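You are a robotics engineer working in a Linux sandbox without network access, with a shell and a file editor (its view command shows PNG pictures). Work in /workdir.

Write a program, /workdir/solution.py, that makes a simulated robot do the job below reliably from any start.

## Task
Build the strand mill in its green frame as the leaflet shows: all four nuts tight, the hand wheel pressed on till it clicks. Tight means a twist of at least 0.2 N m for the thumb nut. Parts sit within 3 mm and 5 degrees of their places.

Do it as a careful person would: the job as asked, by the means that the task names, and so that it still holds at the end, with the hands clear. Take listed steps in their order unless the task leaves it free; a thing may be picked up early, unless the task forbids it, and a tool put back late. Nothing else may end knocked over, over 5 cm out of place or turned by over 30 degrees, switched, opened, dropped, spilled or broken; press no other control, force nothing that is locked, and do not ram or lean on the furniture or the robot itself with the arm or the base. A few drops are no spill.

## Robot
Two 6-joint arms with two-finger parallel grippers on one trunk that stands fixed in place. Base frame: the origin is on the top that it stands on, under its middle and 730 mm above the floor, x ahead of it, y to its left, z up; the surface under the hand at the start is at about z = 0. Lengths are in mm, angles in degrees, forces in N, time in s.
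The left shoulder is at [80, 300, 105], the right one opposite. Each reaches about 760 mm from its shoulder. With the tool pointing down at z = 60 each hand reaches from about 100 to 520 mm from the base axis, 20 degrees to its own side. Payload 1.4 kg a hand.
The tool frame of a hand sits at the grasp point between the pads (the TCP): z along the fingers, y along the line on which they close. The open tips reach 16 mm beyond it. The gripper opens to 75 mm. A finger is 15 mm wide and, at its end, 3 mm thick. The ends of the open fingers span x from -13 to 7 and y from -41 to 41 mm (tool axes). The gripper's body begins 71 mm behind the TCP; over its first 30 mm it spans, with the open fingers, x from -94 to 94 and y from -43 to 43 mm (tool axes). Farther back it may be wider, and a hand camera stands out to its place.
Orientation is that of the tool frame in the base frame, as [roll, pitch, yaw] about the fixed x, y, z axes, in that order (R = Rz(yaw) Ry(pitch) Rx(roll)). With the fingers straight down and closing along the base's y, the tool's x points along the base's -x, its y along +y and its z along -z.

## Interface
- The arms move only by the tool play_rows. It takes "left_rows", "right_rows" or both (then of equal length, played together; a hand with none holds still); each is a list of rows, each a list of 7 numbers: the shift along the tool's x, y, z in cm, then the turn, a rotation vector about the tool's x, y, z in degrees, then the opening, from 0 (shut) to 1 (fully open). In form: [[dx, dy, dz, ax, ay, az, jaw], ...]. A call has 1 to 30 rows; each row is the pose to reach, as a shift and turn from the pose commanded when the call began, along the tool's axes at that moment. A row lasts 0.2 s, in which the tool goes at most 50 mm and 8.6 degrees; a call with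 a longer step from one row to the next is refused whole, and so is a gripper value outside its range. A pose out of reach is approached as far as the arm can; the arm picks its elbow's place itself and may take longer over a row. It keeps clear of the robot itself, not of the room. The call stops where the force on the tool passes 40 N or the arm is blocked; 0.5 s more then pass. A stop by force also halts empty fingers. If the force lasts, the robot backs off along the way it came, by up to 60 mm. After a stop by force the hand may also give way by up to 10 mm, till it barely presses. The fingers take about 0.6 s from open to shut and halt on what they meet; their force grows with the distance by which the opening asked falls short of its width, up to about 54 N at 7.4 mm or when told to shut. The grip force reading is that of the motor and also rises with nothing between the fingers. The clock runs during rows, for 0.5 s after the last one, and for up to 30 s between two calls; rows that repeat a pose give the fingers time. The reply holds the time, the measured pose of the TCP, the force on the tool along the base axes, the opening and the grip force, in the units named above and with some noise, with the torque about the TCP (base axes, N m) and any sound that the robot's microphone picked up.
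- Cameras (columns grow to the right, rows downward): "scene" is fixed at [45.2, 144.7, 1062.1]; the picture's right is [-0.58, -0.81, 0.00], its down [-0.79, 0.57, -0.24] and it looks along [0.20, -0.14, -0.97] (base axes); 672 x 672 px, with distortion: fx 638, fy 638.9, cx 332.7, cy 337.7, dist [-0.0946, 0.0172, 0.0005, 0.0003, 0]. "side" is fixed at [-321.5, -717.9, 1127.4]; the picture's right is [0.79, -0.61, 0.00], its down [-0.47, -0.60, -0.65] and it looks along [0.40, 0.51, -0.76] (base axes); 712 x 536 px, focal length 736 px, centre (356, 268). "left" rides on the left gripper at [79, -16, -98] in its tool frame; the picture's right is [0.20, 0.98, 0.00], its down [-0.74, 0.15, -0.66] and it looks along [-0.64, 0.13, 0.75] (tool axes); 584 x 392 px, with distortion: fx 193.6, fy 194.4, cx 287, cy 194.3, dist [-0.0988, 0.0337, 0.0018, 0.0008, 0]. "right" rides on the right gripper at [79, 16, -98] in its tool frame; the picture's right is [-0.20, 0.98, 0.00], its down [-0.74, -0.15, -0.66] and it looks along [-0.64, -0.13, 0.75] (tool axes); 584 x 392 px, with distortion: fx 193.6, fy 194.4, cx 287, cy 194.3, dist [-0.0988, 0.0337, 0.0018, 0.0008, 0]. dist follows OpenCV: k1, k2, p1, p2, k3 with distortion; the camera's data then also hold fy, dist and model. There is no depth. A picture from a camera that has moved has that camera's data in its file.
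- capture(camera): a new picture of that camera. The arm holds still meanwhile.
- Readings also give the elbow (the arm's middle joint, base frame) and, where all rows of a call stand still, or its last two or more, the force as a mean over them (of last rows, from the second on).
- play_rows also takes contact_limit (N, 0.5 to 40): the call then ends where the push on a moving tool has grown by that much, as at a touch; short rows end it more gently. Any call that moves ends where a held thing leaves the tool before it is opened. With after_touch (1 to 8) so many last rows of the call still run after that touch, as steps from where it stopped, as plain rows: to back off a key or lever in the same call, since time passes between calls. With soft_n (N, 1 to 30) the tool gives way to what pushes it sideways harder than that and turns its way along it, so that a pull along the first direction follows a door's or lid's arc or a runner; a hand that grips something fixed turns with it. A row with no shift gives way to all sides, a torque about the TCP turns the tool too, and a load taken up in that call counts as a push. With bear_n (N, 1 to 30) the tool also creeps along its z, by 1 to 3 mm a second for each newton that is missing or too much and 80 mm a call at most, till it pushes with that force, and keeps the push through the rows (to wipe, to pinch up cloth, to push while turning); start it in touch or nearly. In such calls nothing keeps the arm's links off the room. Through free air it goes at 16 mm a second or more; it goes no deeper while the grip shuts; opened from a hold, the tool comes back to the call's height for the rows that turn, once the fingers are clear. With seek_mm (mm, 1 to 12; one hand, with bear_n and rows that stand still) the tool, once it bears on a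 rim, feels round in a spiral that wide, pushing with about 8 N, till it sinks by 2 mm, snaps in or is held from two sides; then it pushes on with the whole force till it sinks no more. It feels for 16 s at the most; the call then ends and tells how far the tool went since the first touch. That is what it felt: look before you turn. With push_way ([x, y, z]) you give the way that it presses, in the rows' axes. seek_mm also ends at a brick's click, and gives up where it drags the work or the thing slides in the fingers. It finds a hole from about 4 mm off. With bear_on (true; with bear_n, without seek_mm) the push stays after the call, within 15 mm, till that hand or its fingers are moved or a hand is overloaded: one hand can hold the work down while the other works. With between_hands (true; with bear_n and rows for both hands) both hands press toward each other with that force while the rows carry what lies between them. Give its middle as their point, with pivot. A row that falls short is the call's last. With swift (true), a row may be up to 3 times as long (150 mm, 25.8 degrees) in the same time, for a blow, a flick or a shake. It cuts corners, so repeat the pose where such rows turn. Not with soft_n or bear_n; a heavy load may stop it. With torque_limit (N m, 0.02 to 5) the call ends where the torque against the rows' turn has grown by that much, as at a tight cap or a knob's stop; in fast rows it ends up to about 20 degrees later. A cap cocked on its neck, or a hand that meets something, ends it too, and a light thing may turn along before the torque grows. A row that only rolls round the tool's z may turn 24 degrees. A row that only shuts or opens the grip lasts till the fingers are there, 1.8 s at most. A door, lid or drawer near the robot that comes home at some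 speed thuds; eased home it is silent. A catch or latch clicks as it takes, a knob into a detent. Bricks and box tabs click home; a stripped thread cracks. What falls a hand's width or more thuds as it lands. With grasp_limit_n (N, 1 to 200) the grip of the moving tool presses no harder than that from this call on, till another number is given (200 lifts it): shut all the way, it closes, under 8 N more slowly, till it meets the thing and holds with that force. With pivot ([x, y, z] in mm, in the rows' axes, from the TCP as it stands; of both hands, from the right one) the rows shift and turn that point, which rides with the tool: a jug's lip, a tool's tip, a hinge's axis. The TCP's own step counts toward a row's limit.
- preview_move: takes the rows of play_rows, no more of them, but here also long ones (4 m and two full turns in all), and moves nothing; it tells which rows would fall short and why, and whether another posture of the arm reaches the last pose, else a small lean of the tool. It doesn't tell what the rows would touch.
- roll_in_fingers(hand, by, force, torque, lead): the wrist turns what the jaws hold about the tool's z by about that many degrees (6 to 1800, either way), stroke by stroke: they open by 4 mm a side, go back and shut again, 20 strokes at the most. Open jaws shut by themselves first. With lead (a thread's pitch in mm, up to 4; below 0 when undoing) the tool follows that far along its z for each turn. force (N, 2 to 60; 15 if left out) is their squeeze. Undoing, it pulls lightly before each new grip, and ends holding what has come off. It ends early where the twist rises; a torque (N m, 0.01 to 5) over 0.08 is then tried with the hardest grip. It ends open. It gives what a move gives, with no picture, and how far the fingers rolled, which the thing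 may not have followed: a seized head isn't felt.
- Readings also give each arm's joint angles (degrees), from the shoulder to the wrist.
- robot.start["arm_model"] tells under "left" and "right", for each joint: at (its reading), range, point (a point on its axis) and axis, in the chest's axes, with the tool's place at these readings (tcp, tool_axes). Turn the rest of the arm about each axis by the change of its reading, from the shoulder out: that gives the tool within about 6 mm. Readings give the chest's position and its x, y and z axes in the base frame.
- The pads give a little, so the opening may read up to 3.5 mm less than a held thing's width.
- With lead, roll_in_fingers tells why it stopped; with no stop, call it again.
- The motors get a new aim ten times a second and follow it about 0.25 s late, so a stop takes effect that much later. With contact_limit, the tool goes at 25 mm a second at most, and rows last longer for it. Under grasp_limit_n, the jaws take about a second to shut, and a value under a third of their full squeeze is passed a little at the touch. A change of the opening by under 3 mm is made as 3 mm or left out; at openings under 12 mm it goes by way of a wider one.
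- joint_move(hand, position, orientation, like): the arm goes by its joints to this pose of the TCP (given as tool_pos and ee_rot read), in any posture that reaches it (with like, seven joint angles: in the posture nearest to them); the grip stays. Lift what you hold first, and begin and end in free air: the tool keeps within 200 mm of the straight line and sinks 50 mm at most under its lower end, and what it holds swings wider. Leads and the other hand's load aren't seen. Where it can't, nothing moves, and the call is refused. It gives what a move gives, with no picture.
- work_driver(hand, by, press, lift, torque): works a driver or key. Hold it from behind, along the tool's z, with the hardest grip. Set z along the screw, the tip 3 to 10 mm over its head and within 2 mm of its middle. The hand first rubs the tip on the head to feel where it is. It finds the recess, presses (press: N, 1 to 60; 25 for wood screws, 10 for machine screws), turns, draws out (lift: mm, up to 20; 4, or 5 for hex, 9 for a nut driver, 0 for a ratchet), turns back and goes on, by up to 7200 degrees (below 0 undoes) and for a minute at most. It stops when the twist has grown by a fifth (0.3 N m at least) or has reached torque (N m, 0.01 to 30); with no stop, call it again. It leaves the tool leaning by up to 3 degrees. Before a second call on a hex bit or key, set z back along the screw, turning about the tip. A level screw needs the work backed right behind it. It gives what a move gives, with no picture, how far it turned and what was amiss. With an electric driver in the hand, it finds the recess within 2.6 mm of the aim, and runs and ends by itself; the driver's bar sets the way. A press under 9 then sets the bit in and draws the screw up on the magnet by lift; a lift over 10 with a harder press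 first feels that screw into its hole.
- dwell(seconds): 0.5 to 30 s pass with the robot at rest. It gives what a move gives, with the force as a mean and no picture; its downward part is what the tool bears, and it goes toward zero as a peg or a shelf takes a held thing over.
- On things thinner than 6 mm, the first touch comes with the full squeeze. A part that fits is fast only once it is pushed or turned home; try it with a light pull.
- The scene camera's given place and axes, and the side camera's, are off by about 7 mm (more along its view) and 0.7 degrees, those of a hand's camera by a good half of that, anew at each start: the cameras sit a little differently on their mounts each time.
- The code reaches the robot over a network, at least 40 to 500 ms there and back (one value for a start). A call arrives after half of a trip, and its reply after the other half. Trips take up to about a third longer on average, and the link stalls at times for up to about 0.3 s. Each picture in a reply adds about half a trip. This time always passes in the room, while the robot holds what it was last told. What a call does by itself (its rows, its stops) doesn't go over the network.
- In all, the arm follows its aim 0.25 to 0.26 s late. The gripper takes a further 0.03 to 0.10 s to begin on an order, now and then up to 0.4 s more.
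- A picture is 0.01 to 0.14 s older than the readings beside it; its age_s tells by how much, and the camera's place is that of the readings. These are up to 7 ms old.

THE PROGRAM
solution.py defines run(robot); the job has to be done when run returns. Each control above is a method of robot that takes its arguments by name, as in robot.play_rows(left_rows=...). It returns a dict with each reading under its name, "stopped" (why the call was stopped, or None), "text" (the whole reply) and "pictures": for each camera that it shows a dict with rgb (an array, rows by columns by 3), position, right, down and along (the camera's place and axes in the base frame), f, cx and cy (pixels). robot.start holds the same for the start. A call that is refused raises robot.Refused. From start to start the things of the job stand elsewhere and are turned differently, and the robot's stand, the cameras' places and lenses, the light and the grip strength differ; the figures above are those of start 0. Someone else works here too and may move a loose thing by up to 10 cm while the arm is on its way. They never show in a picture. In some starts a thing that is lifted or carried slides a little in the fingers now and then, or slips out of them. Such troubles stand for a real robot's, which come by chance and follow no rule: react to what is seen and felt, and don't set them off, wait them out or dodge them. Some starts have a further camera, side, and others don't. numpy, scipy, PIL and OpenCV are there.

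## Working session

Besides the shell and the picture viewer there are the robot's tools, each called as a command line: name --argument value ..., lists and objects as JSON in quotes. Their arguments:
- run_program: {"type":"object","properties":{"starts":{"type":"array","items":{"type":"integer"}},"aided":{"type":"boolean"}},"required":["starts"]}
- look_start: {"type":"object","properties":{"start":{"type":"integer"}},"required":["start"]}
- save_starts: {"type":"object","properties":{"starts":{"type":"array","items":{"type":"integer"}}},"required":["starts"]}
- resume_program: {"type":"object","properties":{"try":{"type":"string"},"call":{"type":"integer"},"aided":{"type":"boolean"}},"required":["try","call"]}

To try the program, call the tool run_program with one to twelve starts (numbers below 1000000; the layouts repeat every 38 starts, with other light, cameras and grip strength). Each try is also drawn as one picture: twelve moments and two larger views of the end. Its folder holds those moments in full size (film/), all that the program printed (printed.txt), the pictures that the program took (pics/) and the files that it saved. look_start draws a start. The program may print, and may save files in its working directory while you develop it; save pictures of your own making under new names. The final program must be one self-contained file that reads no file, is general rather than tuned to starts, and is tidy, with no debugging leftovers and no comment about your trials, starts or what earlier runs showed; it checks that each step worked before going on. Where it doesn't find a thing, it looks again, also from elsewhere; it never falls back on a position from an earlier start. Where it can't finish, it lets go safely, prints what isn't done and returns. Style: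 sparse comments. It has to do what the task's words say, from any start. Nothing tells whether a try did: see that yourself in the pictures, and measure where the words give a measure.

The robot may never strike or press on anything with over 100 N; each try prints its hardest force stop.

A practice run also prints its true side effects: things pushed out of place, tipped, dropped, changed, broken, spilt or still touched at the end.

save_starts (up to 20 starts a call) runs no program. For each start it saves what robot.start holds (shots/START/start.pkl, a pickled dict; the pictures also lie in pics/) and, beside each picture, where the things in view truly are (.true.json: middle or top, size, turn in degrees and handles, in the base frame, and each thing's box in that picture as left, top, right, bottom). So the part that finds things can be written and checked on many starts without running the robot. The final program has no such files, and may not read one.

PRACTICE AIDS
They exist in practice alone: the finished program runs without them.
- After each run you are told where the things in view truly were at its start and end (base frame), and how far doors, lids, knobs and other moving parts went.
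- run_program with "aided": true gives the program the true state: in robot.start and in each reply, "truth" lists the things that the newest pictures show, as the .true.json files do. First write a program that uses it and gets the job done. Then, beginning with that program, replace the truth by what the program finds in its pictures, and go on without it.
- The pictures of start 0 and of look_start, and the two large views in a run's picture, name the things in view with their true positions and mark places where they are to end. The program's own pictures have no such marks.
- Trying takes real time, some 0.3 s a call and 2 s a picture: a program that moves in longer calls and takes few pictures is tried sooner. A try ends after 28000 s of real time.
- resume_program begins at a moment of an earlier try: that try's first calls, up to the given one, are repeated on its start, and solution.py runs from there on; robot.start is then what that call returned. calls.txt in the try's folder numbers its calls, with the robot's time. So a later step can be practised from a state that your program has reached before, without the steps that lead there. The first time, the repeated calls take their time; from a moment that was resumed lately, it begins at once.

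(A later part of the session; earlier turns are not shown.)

View /workdir/m1.png

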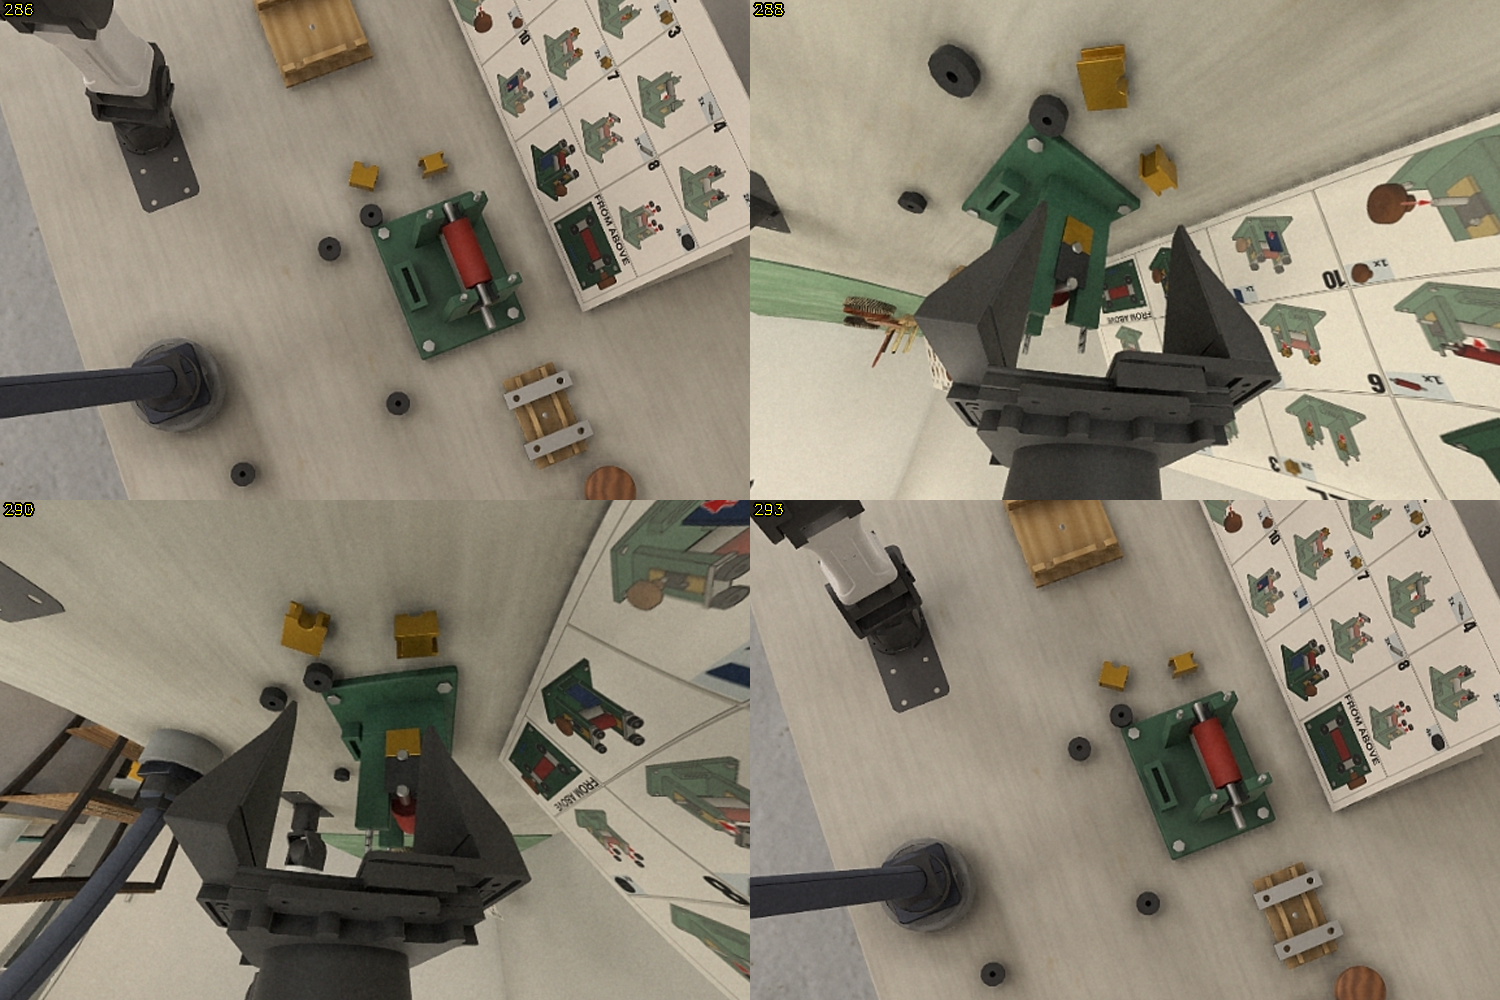

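```bash
cd /workdir/dev; sed -n '/^class Shot/,/^def cast/p' see.py | head -75; sed -n '/^def blobs/,/^def /p;/^def cover/,/^def /p;/^PATCHES/,/^$/p' find.py see.py; grep -n "^PAINTS" -A8 *.py | grep "^see\|^geo\|^parts" | head -12
```

```text
class Shot:
    """A picture with its lens; self.T is the camera's pose as far as it is known."""

    def __init__(self, picture):
        axes = np.column_stack([picture[k] for k in ("right", "down", "along")])
        u, _, vt = np.linalg.svd(axes)
        self.T = pose(picture["position"], u @ vt)
        self.focal = np.array([picture["f"], picture.get("fy", picture["f"])])
        self.centre = np.array([picture["cx"], picture["cy"]]) - 0.5
        self.dist = np.array(picture.get("dist", np.zeros(5)), float)
        rgb = np.asarray(picture["rgb"], np.float32)
        self.size = np.array(rgb.shape[1::-1])
        some = rgb[::4, ::4].reshape(-1, 3) + 1
        pale = some[some.min(1) > 0.7 * some.max(1)]
        pale = pale[pale[:, 1] >= 0.55 * np.percentile(pale[:, 1], 90)]
        self.rgb = rgb / np.median(pale, axis=0)
        self.hidden = np.zeros(rgb.shape[:2], bool)

    @cached_property
    def masks(self):
        like = likeness(cv2.GaussianBlur(self.rgb, (0, 0), 0.6))
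        return dict(zip(PAINTS, like.astype(np.float32).transpose(2, 0, 1)))

    @cached_property
    def edges(self):
        return edge_field(self.rgb.mean(2))

    def pixels(self, p):
        """Pixels of points given in the camera's axes."""
        xy = p[..., :2] / np.maximum(p[..., 2:], 1e-3)
        xy = xy * np.minimum(1, 2.2 / np.maximum(norm(xy, axis=-1, keepdims=True), 1e-9))
        x, y = xy[..., 0], xy[..., 1]
        k1, k2, p1, p2, k3 = self.dist
        r = x * x + y * y
        bent = np.stack([x * k + 2 * p1 * x * y + p2 * (r + 2 * x * x),
                         y * k + p1 * (r + 2 * y * y) + 2 * p2 * x * y], -1)
        return bent * self.focal + self.centre

    def project(self, p):
        return self.pixels(carry(inv(self.T), p))

    def rays(self, uv):
        """Unit rays, in the camera's axes, through pixels."""
        uv = np.asarray(uv, float)
        ray = np.concatenate([(uv - self.centre) / self.focal, np.ones_like(uv[..., :1])], -1)
        for _ in range(12):
            ray[..., :2] += 0.8 * (uv - self.pixels(ray)) / self.focal
        return unit(ray)

    def on_plane(self, uv, z):
        ray = self.rays(uv) @ self.T[:3, :3].T
        return self.T[:3, 3] + ray * (z - self.T[2, 3]) / np.minimum(ray[..., 2:], -1e-3)

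    def shows(self, uv, margin=3):
        return ((uv >= margin) & (uv <= self.size - 1 - margin)).all(-1)

    def colours(self, uv, image=None):
        uv = np.asarray(uv, np.float32)
        image = self.rgb if image is None else image
        if not uv.size:
            return np.zeros(uv.shape[:-1] + image.shape[2:])
        grid = uv.reshape(len(uv), -1, 2)
        out = cv2.remap(image, grid[..., 0], grid[..., 1], cv2.INTER_CUBIC, borderMode=cv2.BORDER_REPLICATE)
        return np.maximum(out, 0).reshape(uv.shape[:-1] + image.shape[2:])


def cast(scene, rays):
def blobs(shot, paint, z, least, most, allowed):
    """Middles, on the plane z, of patches of a paint that are between so many mm thick; the thickest first."""
    mask = ((shot.masks[paint] > 0.4) & ~shot.hidden).astype(np.uint8)
    mask = cv2.morphologyEx(mask, cv2.MORPH_CLOSE, np.ones((3, 3), np.uint8))
    depth = cv2.GaussianBlur(cv2.distanceTransform(mask, cv2.DIST_L2, 5), (0, 0), 1)
    rows, columns = np.nonzero((depth == cv2.dilate(depth, np.ones((7, 7)))) & (depth > 1.2))
    points = shot.on_plane(np.c_[columns, rows], z)
    thick = depth[rows, columns] * carry(inv(shot.T), points)[:, 2] / shot.focal[0]
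    out = []
    for k in np.argsort(-thick):
        if least < thick[k] < most and allowed(points[k]) and all(norm(points[k] - p) > 14 for p in out):
            out.append(points[k])
    return out


def table_doubt(T, mm=12, degrees=10, loose=1.0):
PATCHES = {"brass": (13, 4, 22, ("wood", "brown")), "black": (12, 5, 22, ("steel",)),
           "brown": (25, 10, 36, ("wood", "brass")), "red": (15, 7, 22, ()), "blue": (5, 8, 28, ()),
           "steel": (8, 0, 0, PAINTS)}

def cover(shot, solids, T, reach):
    """Turns a pose about the lens till the solids cover their paints (bare steel: their edges) best.
    Gives the gain, the share met and the pose."""
    back_first = sorted(solids, key=lambda s: carry(T, s.middle)[2] - s.middle[2], reverse=True)
    drawn = [(s, outline_of(shot, s, T)) for s in back_first]
    if T[2, 3] < 25 or any(polygon is None for _, polygon in drawn):
        return 0.0, 0.0, T
    corners = np.vstack([polygon for _, polygon in drawn])[:, 0] // 8
    lo, hi = np.maximum(corners.min(0) - 5, 0), np.minimum(corners.max(0) + 6, shot.size)
    if (hi - lo).min() < 8:
        return 0.0, 0.0, T
    labels = np.zeros((hi - lo)[::-1], np.uint8)
    for solid, polygon in drawn:
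        cv2.fillConvexPoly(labels, (polygon - lo * 8).astype(np.int32), PAINTS.index(solid.paint) + 1, shift=3)
    around = cv2.dilate(labels, np.ones((9, 9), np.uint8)) > cv2.dilate(labels, np.ones((3, 3), np.uint8)) * 16
    start, stop = np.maximum(lo - reach, 0), np.minimum(hi + reach, shot.size)
    window = np.s_[start[1]:stop[1], start[0]:stop[0]]
    gain, area, seen = 0.0, 1, ~shot.hidden[window]
    paints = {s.paint for s in solids} - {"steel"}
    for paint in paints:
        inside = labels == PAINTS.index(paint) + 1
        mask = shot.masks[paint][window]
        gain += cv2.matchTemplate((2 * mask - 1) * seen, inside.astype(np.float32), cv2.TM_CCORR)
        gain -= cv2.matchTemplate(mask * seen, around.astype(np.float32), cv2.TM_CCORR) / 2
        area += inside.sum()
    if not paints:
        for cut in solids[0].cuts:
            cv2.fillConvexPoly(labels, (outline_of(shot, cut, T) - lo * 8).astype(np.int32), 0, shift=3)
        inside = labels > 0
        edges = edge_field(1 + 0.2 * inside)
        grey = cv2.matchTemplate(shot.masks["steel"][window], np.float32(inside), cv2.TM_CCORR) / (inside.sum() + 1)
        gain = cv2.matchTemplate(shot.edges[window] * seen[..., None], edges, cv2.TM_CCORR) * ramp(grey, 0.2, 0.7)
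        area += (edges ** 2).sum()
    _, best, _, at = cv2.minMaxLoc(gain)
    old, new = shot.rays([(lo + hi) / 2, (lo + hi) / 2 + start + at - lo])
    return best, best / area, pose(R=rot(np.degrees(np.cross(old, new)))) @ T
see.py:4:PAINTS = ("green", "brass", "black", "steel", "red", "blue", "brown", "wood", "finger")
see.py-5-
see.py-6-
see.py-7-def likeness(rgb):
see.py-8-    """How much each colour (scaled so that the table is 1) looks like each paint."""
see.py-9-    logs = np.log(rgb + 0.04)
see.py-10-    u, v = logs[..., 0] - logs[..., 1], logs[..., 2] - logs[..., 1]
see.py-11-    light, strength, hue = rgb.mean(-1), np.hypot(u, v), np.degrees(np.arctan2(-v, u))
see.py-12-
```

```bash
cd /workdir/dev; wc -l *.py | tail -40; grep -n "def " bench.py job.py
```

```text
    29 n7.py
    40 n8.py
    13 n9.py
    42 p1.py
    19 p2.py
    23 p3.py
    31 p4.py
    17 p5.py
    18 p6.py
    23 p7.py
   121 parts.py
   269 plan.py
    15 q1.py
    17 q2.py
    25 q3.py
    16 q4.py
    74 room.py
    20 rp.py
    16 s1.py
    26 s2.py
    13 s3.py
   284 see.py
     9 show.py
    17 t1.py
     2 t2_.py
     6 t_.py
     5 t_tip.py
     8 tr.py
    23 unused.py
    14 v1.py
     5 v2.py
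    27 w1.py
    11 x1.py
     6 x2.py
    18 x3.py
    44 x4.py
    21 x5.py
    41 x6.py
    28 x7.py
  4466 total
bench.py:10:    def __init__(self, kind, T, holder=None, astray=False, askew=False):
bench.py:16:def lean(heading_, forward):
bench.py:20:def posture_cost(q):
bench.py:28:    def __init__(self, robot):
bench.py:37:    def robot_items(self, but=None, parked=False):
bench.py:43:    def things(self, but=()):
bench.py:47:    def room(self, arm, but=(), now=False):
bench.py:60:    def around(self, shot, but=(), frame=True):
bench.py:65:    def hide(self, shot, arm=None):
bench.py:73:    def in_reach(self, p):
bench.py:79:    def travel(self, arm, goal, jaw=None, way=-EZ):
bench.py:99:        def line(a, b):
bench.py:102:        def free(a, b, wide):
bench.py:137:    def folded(self, arm, swings):
bench.py:146:    def park(self, arm):
bench.py:150:    def use(self, arm):
bench.py:155:    def viewpoints(self, arm, point, distance, screens):
bench.py:180:    def views(self, arm, point, distance, count=1, screened=True):
bench.py:193:    def nearest_arm(self, point):
bench.py:198:    def sight_frame(self, arm, shot):
bench.py:200:        def searches():
bench.py:212:    def from_above(self, swing=None):
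bench.py:222:    def find_mill(self, reply):
bench.py:233:    def clear_view(self):
bench.py:251:    def spot_leaflet(self):
bench.py:257:    def hunches(self):
bench.py:264:    def make_out(self, shot, kind, point, reach, astray, but=()):
bench.py:269:    def odds_at(self, point):
bench.py:272:    def shows_well(self, shot, p):
bench.py:276:    def vacant(self, p):
bench.py:281:    def as_before(self, p):
bench.py:289:    def covered(self, shot, paints):
bench.py:300:    def spot_holder(self, shot, holder):
bench.py:308:    def spot_parts(self, shot, kind, astray):
bench.py:312:        def allowed(p, homes=()):
bench.py:329:    def spot_things(self, shot):
bench.py:339:    def in_plain_view(self, shot, part):
bench.py:348:    def forget(self, part):
bench.py:355:    def review(self, shot):
bench.py:370:    def missing(self):
bench.py:374:    def glances(self):
bench.py:383:    def search(self, kind):
bench.py:396:    def survey(self):
job.py:8:    def locate(self, arm, part, shot, reach=14):
job.py:35:    def locate_holder(self, arm, holder, shot, reach):
job.py:48:    def recognise(self, part, shots, fits):
job.py:75:    def inspect(self, arm, part):
job.py:91:    def see_grip(self, arm, shot, slid=False):
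job.py:95:        def fitted(doubt, reaches, turn=0):
job.py:112:    def pick(self, move):
job.py:138:    def push_aside(self, part, arm, start, shift, gap):
job.py:156:    def let_go(self, arm, width, state):
job.py:161:    def set_down(self, move):
job.py:179:    def lay_down(self, arm):
job.py:193:    def hover(self, move, height, within):
job.py:208:    def with_grip(self, move):
job.py:213:    def press(self, arm, seat, T, height, pace=4):
job.py:221:    def feel_in(self, arm, seat, T):
job.py:246:    def approach(self, move):
job.py:260:    def leave_in(self, move, width, distance):
job.py:267:    def insert(self, move):
job.py:288:    def confirm(self, arm, seat):
job.py:307:    def stroke(self, arm, seat):
job.py:324:    def tighten(self, seat):
job.py:370:    def set_nut(self, move):
job.py:378:    def press_on(self, move):
job.py:382:        def clicked():
job.py:406:    def __init__(self, robot):
job.py:410:    def loose(self):
job.py:413:    def look_for_parts(self):
job.py:423:    def adopt(self, part):
job.py:432:    def fetch(self):
job.py:465:    def advance(self, step):
job.py:489:    def busy_arm(self):
job.py:492:    def held(self):
job.py:495:    def recover(self):
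job.py:509:    def fill(self, step, count):
job.py:530:    def build(self):
job.py:535:    def stand_down(self):
job.py:549:def run(robot):
```

```bash
cd /workdir/dev; cat bench.py
```

```text
# ---------------------------------------------------------------- what is where

KIT = {BRASS: 4, SPACER: 2, NUT: 4, WHEEL: 1, STEEL: 1, RED: 1, BAR: 2, GUIDE: 1}


class Part:
    """A part is astray while it may lie in any way, and askew while it lies on something other than the table."""

    def __init__(self, kind, T, holder=None, astray=False, askew=False):
        self.kind, self.T, self.holder, self.astray, self.askew = kind, T, holder, astray, askew
        self.state, self.sure, self.shifts = "loose", False, 0
        self.seen_by, self.ribs = set(), 0.0


def lean(heading_, forward):
    return rot(EZ * heading_) @ rot(-EY * forward) @ DOWN


def posture_cost(q):
    room = leeway(q)
    return np.where(room > 3.5, (np.maximum(14 - room, 0) / 4) ** 2, np.inf)


class Bench:
    """The arms, what stands on the table, and ways round it."""

    def __init__(self, robot):
        self.robot = robot
        self.arms = [Arm(robot, name) for name in ("left", "right")]
        self.parts, self.holders, self.shots, self.fallen, self.mirages = [], {}, [], set(), []
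        self.leaflet = self.overhead = self.lost_at = self.still = None
        self.empty = []
        self.margin, self.squeeze = 25.0, 0.0
        self.random = np.random.default_rng(0)

    def robot_items(self, but=None, parked=False):
        centre = np.mean([arm.foot @ inv(arm.base) for arm in self.arms], 0)
        items = [(MAST, flat(*centre[:2, 3], 0, heading(centre)))]
        items += [(FOOT, flat(*arm.foot[:2, 3], 0, heading(arm.foot))) for arm in self.arms]
        return items + [item for arm in self.arms if arm is not but for item in arm.body(parked)]

    def things(self, but=()):
        items = [(holder.solids, T) for holder, T in self.holders.items()]
        return items + [(p.kind.solids, p.T) for p in self.parts if p.state != "held" and p not in but]

    def room(self, arm, but=(), now=False):
        """What an arm has to keep clear of: now, or with the other arm parked."""
        items = [(FRAME, np.eye(4), self.margin)] + [(solids, np.eye(4), self.margin) for solids in BEYOND]
        loose = [p for p in self.parts if p.state == "loose" and not p.holder and p not in but]
        items += [(solids, T, self.margin) for solids, T in self.things([*but, *loose])]
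        items += [(p.kind.solids, p.T, self.margin - self.squeeze) for p in loose]
        for solids, T in self.robot_items(arm, parked=not now):
            pad = 3 - 1.5 * self.squeeze if solids is FOOT else 8.0 if solids is MAST else 45.0
            items.append((solids, T, self.margin + pad))
        unseen = ([box((90, 300), pm(330), (0, 270))], np.eye(4), 0.0)
        items.append(unseen if self.leaflet is None else (LEAFLET, self.leaflet, 8.0 + self.margin - 2 * self.squeeze))
        return Room(items, 2.5 * self.margin, 1 - self.squeeze / 9)

    def around(self, shot, but=(), frame=True):
        """The things that may hide others in a shot."""
        view = inv(shot.T)
        return [(solids, view @ T) for solids, T in [(FRAME, np.eye(4))] * frame + self.things(but)]

    def hide(self, shot, arm=None):
        view = inv(shot.T)
        shot.hidden |= silhouette(shot, [(solids, view @ T) for solids, T in self.robot_items(arm)], 3)
        if arm:
            body = [box((-94, 8), pm(75), (-130, -55), "finger")]
            shot.hidden |= silhouette(shot, arm.in_view() + [(body, inv(arm.lens))], 2)
        return shot

    def in_reach(self, p):
        near = min(norm(p[:2] - arm.foot[:2, 3]) for arm in self.arms)
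        return near < 680 and norm(p[:2]) < 640 and -410 < p[0] < 330 and abs(p[1]) < 610

    # ------------------------------------------------------------ getting about

    def travel(self, arm, goal, jaw=None, way=-EZ):
        """Takes the hand round everything to a pose, from which it will go in along a way; a load is carried low."""
        if arm.adrift or not arm.part and np.abs(arm.aimed - arm.q).max() > 2.5:
            arm.aim_here()
        jaw = arm.jaw if jaw is None else jaw
        if jaw < arm.jaw and arm.own_room(arm.solve(goal), arm.gap)[0] < 25:
            arm.set_jaw(jaw, 3)
        gap, held = max(arm.gap, jaw), arm.part and (arm.part.kind.solids, arm.grip)
        if not arm.allows(goal[None], gap):
            raise Barred(f"the {arm.name} arm may not go there")
        room, foot = self.room(arm, now=True), arm.foot
        ends = np.array([arm.tool, goal])
        slack = room.clearance(arm, ends, gap, held, fine=False)
        nodes = list(joints(inv(foot) @ ends))
        for T, q in zip(ends, nodes[:2]):
            nodes += [joints(inv(foot) @ shifted(T, EZ * dz)) for dz in (20, 45, 80, 125, 175)]
            nodes += [joints(inv(foot) @ T @ pose(-EZ * dz)) for dz in (30, 70)]
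            nodes += [q - (0, back, 0, 0, 0, 0) for back in (10, 20, 35)]
            nodes += [(q[0], -25, 0, -15, 0, roll) for roll in (0, q[5])]

        def line(a, b):
            return np.linspace(a, b, int(np.abs((b - a) * (2, 2, 1.5, 1, 1, 0.6)).max() / 3.5) + 2)

        def free(a, b, wide):
            tools = foot @ chain(line(a, b))[:, 6]
            away = np.array([norm(untwist(inv(T) @ tools), axis=1) for T in ends])
            need = np.minimum(wide, (slack[:, None] - 1.5 + 0.14 * away).min(0))
            return (room.clearance(arm, tools, gap, held, False, need) >= need).all() and arm.allows(tools[1:], gap)

        for wide in (16, 16, 10, 6):
            nodes = nodes[:2] + [np.array(q, float) for q in nodes[2:] if leeway(np.array(q)) > 6]
            high = np.maximum(chain(np.array(nodes))[:, 6, 2, 3] - 220, 0) * (0.4 if held else 0)
            cost = norm((np.array(nodes)[:, None] - np.array(nodes)) * (1.5, 1.5, 1.2, 0.8, 0.8, 0.6), axis=2)
            cost += 4 + high + high[:, None]
            known = set()
            while True:
                before = dijkstra(cost, indices=1, return_predecessors=True)[1]
                if before[0] < 0:
                    break
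                path = [0]
                while path[-1] != 1:
                    path.append(before[path[-1]])
                for a, b in zip(path, path[1:]):
                    if (a, b) not in known and not free(nodes[a], nodes[b], wide):
                        cost[a, b] = cost[b, a] = 0
                        break
                    known.add((a, b))
                else:
                    qs = np.vstack([line(nodes[a], nodes[b])[1:] for a, b in zip(path, path[1:])])
                    arm.jaw, arm.refuge = jaw, None
                    arm.trim *= bool(arm.part)
                    arm.follow(arm.solve(foot @ chain(qs)[:, 6]) + arm.trim)
                    arm.refuge = goal[:3, 3], way
                    return
            nodes += list(np.array(nodes)[self.random.integers(2, size=24)]
                          + self.random.normal((0, -15, 0, 0, 0, 0), (12, 15, 15, 15, 15, 25), (24, 6)))
        raise Trouble(f"no free way for the {arm.name} arm")

    def folded(self, arm, swings):
        """A folded posture, swung outward by one of these angles and drawn back till it has room."""
        room = self.room(arm)
        for back, swing in itertools.product(range(0, 31, 10), swings):
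            q = np.array([swing * arm.side, -5 - back, -25 + back / 2, -19, 0, 0])
            if room.clearance(arm, arm.foot @ chain(q)[6], 75, None, False)[0] > 16:
                return q
        return arm.parked

    def park(self, arm):
        if not arm.is_parked():
            self.travel(arm, arm.foot @ chain(arm.parked)[6])

    def use(self, arm):
        for other in self.arms:
            if other is not arm:
                self.park(other)

    def viewpoints(self, arm, point, distance, screens):
        """Poses, best first, from which the hand's camera sees a point well."""
        ray = unit(np.array([-0.36, 0.1 * arm.side, 1]))
        tools, costs, shares = [], [], (0.85, 1, 1.25, 1.6, 2.1)
        for swing, forward, share in itertools.product(range(-100, 101, 20), range(-10, 51, 10), shares):
            R = lean(arm.bearing(point) + swing, forward)
            tools.append(pose(point - R @ (arm.lens[:3, 3] + ray * distance * share), R))
            costs.append((swing / 50) ** 2 + ((forward - 10) / 16) ** 2 + (np.log(share) / 0.2) ** 2)
        tools = np.array(tools)
        qs = arm.solve(tools, rough=True)
        costs = np.array(costs) + posture_cost(qs)
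        ways = unit(carry(tools, arm.lens[:3, 3][None])[:, 0] - point)
        for solids, T in screens:
            lines = carry(inv(T), point + ways[:, None] * np.arange(25, 200, 4)[:, None])
            costs += 12 * ramp(hull(solids).distance(lines, 12), 12, 0)
        room = self.room(arm)
        safe = arm.own_room(qs, 75)[0]
        costs += np.where(safe > 14, 10 * ramp(safe, 35, 15), np.inf) + arm.qualms(tools)
        while np.isfinite(costs).any():
            k = costs.argmin()
            costs[k] = np.inf
            if room.clearance(arm, tools[k], 75, None, False, 14)[0] >= 14:
                costs += 30 * ramp(ways @ ways[k], 0.85, 0.95)
                yield tools[k]

    def views(self, arm, point, distance, count=1, screened=True):
        """Pictures of a point from so many different sides."""
        screens = [(FRAME, np.eye(4))] + [(p.kind.solids, p.T) for p in self.parts if p.state == "placed"]
        for T in itertools.islice(self.viewpoints(arm, point, distance, screens if screened else ()), count):
            self.use(arm)
            try:
                self.travel(arm, T, 75)
            except Trouble:
                say('no view', traceback.format_exc()[-90:], self.robot.n)  #D
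                arm.snags.append(T)
                continue
            yield self.hide(arm.look(), arm)

    def nearest_arm(self, point):
        return min(self.arms, key=lambda arm: abs(norm(point[:2] - arm.foot[:2, 3]) - 230))

    # ------------------------------------------------------------ looking round

    def sight_frame(self, arm, shot):
        """Sets the arm's calibration by the frame, if a shot shows enough of it."""
        def searches():
            if self.margin < 10:
                yield None, (5, 3, 2, 2)
                yield None, (14, 9, 6, 4, 3, 2, 2)
            yield cover(shot, FRAME, inv(shot.T), 45 if self.margin > 10 else 15)[2], (20, 14, 9, 6, 4, 3, 2, 2)

        before = arm.tool  #D
        fit = arm.sight(shot, FRAME, np.eye(4), arm.in_view() + self.around(shot, frame=False), searches(), least=0.4)
        print('  frame %s %.2f n%.0f s%.1f' % (arm.name, fit.score, fit.count, fit.surprise), fit.good, self.robot.n, untwist(inv(before) @ arm.tool))  #D
        NOTE('frame', shot, fit)  #D
        return fit.good

    def from_above(self, swing=None):
        """A picture of the scene camera, with the arms parked, or folded at another swing."""
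        for arm in self.arms:
            q = arm.parked if swing is None else self.folded(arm, [swing])
            if np.abs(arm.q - q).max() > 10:
                self.travel(arm, arm.foot @ chain(q)[6])
        shot = Shot(self.robot.capture(camera="scene")["pictures"]["scene"])
        shot.T = self.overhead.T
        return self.hide(shot)

    def find_mill(self, reply):
        """Takes the mill's axes from the frame, if the scene camera shows it."""
        shot, base = Shot(reply["pictures"]["scene"]), self.arms[0].origin @ inv(self.arms[0].base)
        shot.T = base @ shot.T
        points = blobs(self.hide(shot), "green", 30, 12, 90, lambda p: norm((p - carry(base, EX * 325))[:2]) < 450)
        fit = best_fit(shot, FRAME, np.eye(4), points[:6], range(-90, 91, 10), 50, loose=3)
        if fit and fit.score > 0.35:
            for arm in self.arms:
                arm.origin = inv(fit.place) @ arm.origin
            shot.T, self.overhead = inv(fit.T), shot

    def clear_view(self):
        """Finds the mill, and parks the arms where they have room and hide little."""
        self.find_mill(self.robot.start)
        for arm in self.arms:
            back = min(range(0, 60, 5), key=lambda d: abs(chain(arm.q - (0, d, 0, 0, 0, 0))[6, 2, 3] - 340))
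            arm.follow([arm.q - (0, back, 0, 0, 0, 0)])
        for swing in (0, 20, -20):
            if self.overhead is None:
                for arm in self.arms:
                    arm.follow([(swing * arm.side, *arm.q[1:])])
                self.find_mill(self.robot.capture(camera="scene"))
        if self.overhead is None:
            raise Trouble("the green frame is not to be seen")
        for arm in self.arms:
            arm.parked = self.folded(arm, (62, 80, 100))
        self.use(None)
        self.find_mill(self.robot.capture(camera="scene"))

    def spot_leaflet(self):
        T, merit = find_leaflet(self.shots)
        print('leaflet', T[:2, 3], heading(T), merit)  #D
        if merit > 0.55:
            self.leaflet = T

    def hunches(self):
        """Where a part that has dropped may have come to sit."""
        homes = [(kind, T @ home) for holder, T in self.holders.items() for kind, home in holder.parts]
        homes += [(seat.kind, seat.out(seat.T, seat.stop)) for seat in self.empty]
        taken = [p.T[:3, 3] for p in self.parts if p.state != "held" and not p.astray]
        return [(kind, T) for kind, T in homes if all(norm(at - T[:3, 3]) > 9 for at in taken)]

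    def make_out(self, shot, kind, point, reach, astray, but=()):
        kinds = [other for other in KIT if other.paint == kind.paint != "steel" or other is kind]
        things = [(FRAME, np.eye(4))] + self.things(but)
        return identify(shot, kinds, point, reach, things, astray, self.hunches() if astray else [])

    def odds_at(self, point):
        return 1.0 if self.lost_at is None else 1 / (1 + (norm(point - self.lost_at) / 250) ** 2)

    def shows_well(self, shot, p):
        far = norm(shot.T[:3, 3] - p)
        return self.in_reach(p) and shot.T[2, 3] - p[2] > 0.42 * far and far < 2.4 * shot.focal[0]

    def vacant(self, p):
        """Whether no known part lies at a place, and none has been looked for there in vain."""
        taken = [q.T[:3, 3] for q in self.parts if q.state == "loose" and not q.holder]
        return all(norm((p - q)[:2]) > 24 for q in taken) and all(norm((p - q)[:2]) > 15 for q in self.mirages)

    def as_before(self, p):
        """Whether the scene camera has seen no change at a place since a part was lost."""
        uv = self.overhead.project(p)
        if self.lost_at is None or self.still is None or not self.overhead.shows(uv):
            return False
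        return self.still[int(uv[1]), int(uv[0])]

    @contextlib.contextmanager
    def covered(self, shot, paints):
        """Hides, for a while, the leaflet and the known things of these paints."""
        scene = [([s for s in solids if s.paint in paints], T) for solids, T in self.around(shot)]
        scene += [] if self.leaflet is None else [(LEAFLET, inv(shot.T) @ self.leaflet)]
        hidden = shot.hidden
        shot.hidden = hidden | silhouette(shot, scene, 2)
        try:
            yield
        finally:
            shot.hidden = hidden

    def spot_holder(self, shot, holder):
        with self.covered(shot, PAINTS):
            fit = find_holder(shot, holder, lambda p: self.shows_well(shot, p))
        if fit and fit.score > 0.3 and fit.share > 0.3:
            self.holders[holder] = fit.place
            self.parts += [Part(kind, fit.place @ T, holder) for kind, T in holder.parts]
            print('holder', holder.paint, fit.place[:2, 3], heading(fit.place), '%.2f %.2f' % (fit.score, fit.share))  #D

    def spot_parts(self, shot, kind, astray):
        homes = [T[:3, 3] for other, T in self.hunches() if astray and other is kind]
        homes = [home for home in homes if shot.shows(shot.project(home), 15)]

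        def allowed(p, homes=()):
            likely = not astray or not self.as_before(p) or any(norm(p - home) < 10 for home in homes)
            return likely and self.shows_well(shot, p) and self.vacant(p)

        z, least, most, alike = PATCHES[kind.paint]
        steel = kind.paint == "steel"
        with self.covered(shot, (kind.paint, *alike) if astray else PAINTS):
            points = busy_spots(shot, z, allowed) if steel else blobs(shot, kind.paint, z, least, most, allowed)
        with contextlib.nullcontext() if astray else self.covered(shot, PAINTS):
            fits = [fit for p in points + homes for fit in self.make_out(shot, kind, p, 25, astray)[:1]]
        for fit in sorted(fits, key=lambda f: -f.merit * self.odds_at(f.place[:3, 3])):
            print('  spot', fit.kind.name, fit.place[:3, 3], 'm%.0f s%.2f h%.2f' % (fit.merit, fit.score, fit.share), self.robot.n)  #D
            wanted = not steel or fit.kind in self.missing()
            if wanted and allowed(fit.place[:3, 3], homes) and plausible(fit, astray):
                self.parts.append(Part(fit.kind, fit.place, None, astray, fit.askew))
                (say if astray else print)('part', fit.kind.name, fit.place[:3, 3], round(heading(fit.place)), '%.1f %.2f %.2f' % (fit.place[2, 2], fit.score, fit.share), self.robot.n)  #D

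    def spot_things(self, shot):
        """Adds the holders and loose parts in a shot that are not known yet."""
        for holder in HOLDERS:
            if holder not in self.holders:
                self.spot_holder(shot, holder)
        for kind in KIT:
            astray = kind in self.fallen and kind in self.missing()
            if astray or kind is BRASS or kind in self.missing() and kind in (SPACER, NUT, WHEEL):
                self.spot_parts(shot, kind, astray)

    def in_plain_view(self, shot, part):
        points = carry(inv(shot.T) @ part.T, part.kind.corners[::max(1, len(part.kind.corners) // 12)] * 0.8)
        uv = shot.pixels(points)
        if points[:, 2].min() < 30 or norm(points[0]) > 2 * shot.focal[0] or not shot.shows(uv, 10).all():
            return False
        screens = self.around(shot, [part]) + [(LEAFLET, inv(shot.T) @ self.leaflet)] * (self.leaflet is not None)
        column, row = uv.astype(int).T
        return ((cast(screens, unit(points))[0] > norm(points, axis=1)) & ~shot.hidden[row, column]).mean() > 0.85

    def forget(self, part):
        self.parts.remove(part)
        if part.sure or part.holder:
            self.fallen.add(part.kind)
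            self.lost_at, self.still = part.T[:3, 3] * (1, 1, 0) + EZ * 15, None
        (say if part.sure else print)('forget', part.kind.name, part.T[:3, 3], self.robot.n)  #D

    def review(self, shot):
        """Brings the loose parts that a shot shows up to date; one is gone where only the bare table shows."""
        for part in list(self.parts):
            if part.state == "loose" and not part.holder and self.in_plain_view(shot, part):
                colours = shot.rgb[silhouette(shot, [(part.kind.solids, inv(shot.T) @ part.T)], 2) & ~shot.hidden]
                low, high = np.percentile(colours, (10, 90), axis=0)
                print('  review', part.kind.name, part.T[:3, 3], '%.2f' % (low / high).min())  #D
                if (low / high).min() > 0.75 and low.min() > 0.5:
                    self.forget(part)
                elif not (part.astray or part.askew or part.seen_by) and part.kind.paint != "steel":
                    rest = pose(EZ * part.T[2, 3], part.T[:3, :3])
                    _, share, T = next(guesses(shot, part.kind.solids, rest, part.T[:3, 3], [0], 14))
                    part.T = T if share > 0.2 else part.T
        self.spot_things(shot)

    def missing(self):
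        return [h for h in HOLDERS if h not in self.holders] + [
            kind for kind, count in KIT.items() if sum(p.kind is kind for p in self.parts) < count]

    def glances(self):
        """Pictures from above, and of where a part was lost."""
        shot = self.from_above()
        self.still = unchanged(shot, self.overhead)
        yield shot
        if self.lost_at is not None:
            yield from self.views(self.nearest_arm(self.lost_at), self.lost_at, 200, 2)
        yield from map(self.from_above, (100, 20))

    def search(self, kind):
        """Glances round for all that is missing, then combs the table while a holder or one of this kind is."""
        for shot in self.glances():
            self.review(shot)
            if not self.missing():
                return
        spots = [np.array([x, y, 15.0]) for y in range(-480, 481, 160) for x in (-300, -110, 80)]
        for spot in sorted(filter(self.in_reach, spots), key=lambda p: -self.odds_at(p)):
            if not {kind, *HOLDERS} & {*self.missing()}:
                return
            for shot in self.views(self.nearest_arm(spot), spot, 260):
                self.review(shot)

    def survey(self):
        self.clear_view()
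        self.shots = [self.overhead]
        self.spot_leaflet()
        self.spot_things(self.overhead)
        for margin, distance, count in ((25.0, 300, 1), (6.0, 250, 3)):
            self.margin = margin
            for arm in self.arms:
                for shot in self.views(arm, EZ * 60, distance, count, screened=False):
                    if self.sight_frame(arm, shot) and count > 1:
                        self.shots.append(shot)
        self.margin = 0.0
        self.spot_leaflet()
        for shot in self.shots:
            if self.missing():
                self.spot_things(shot)
```

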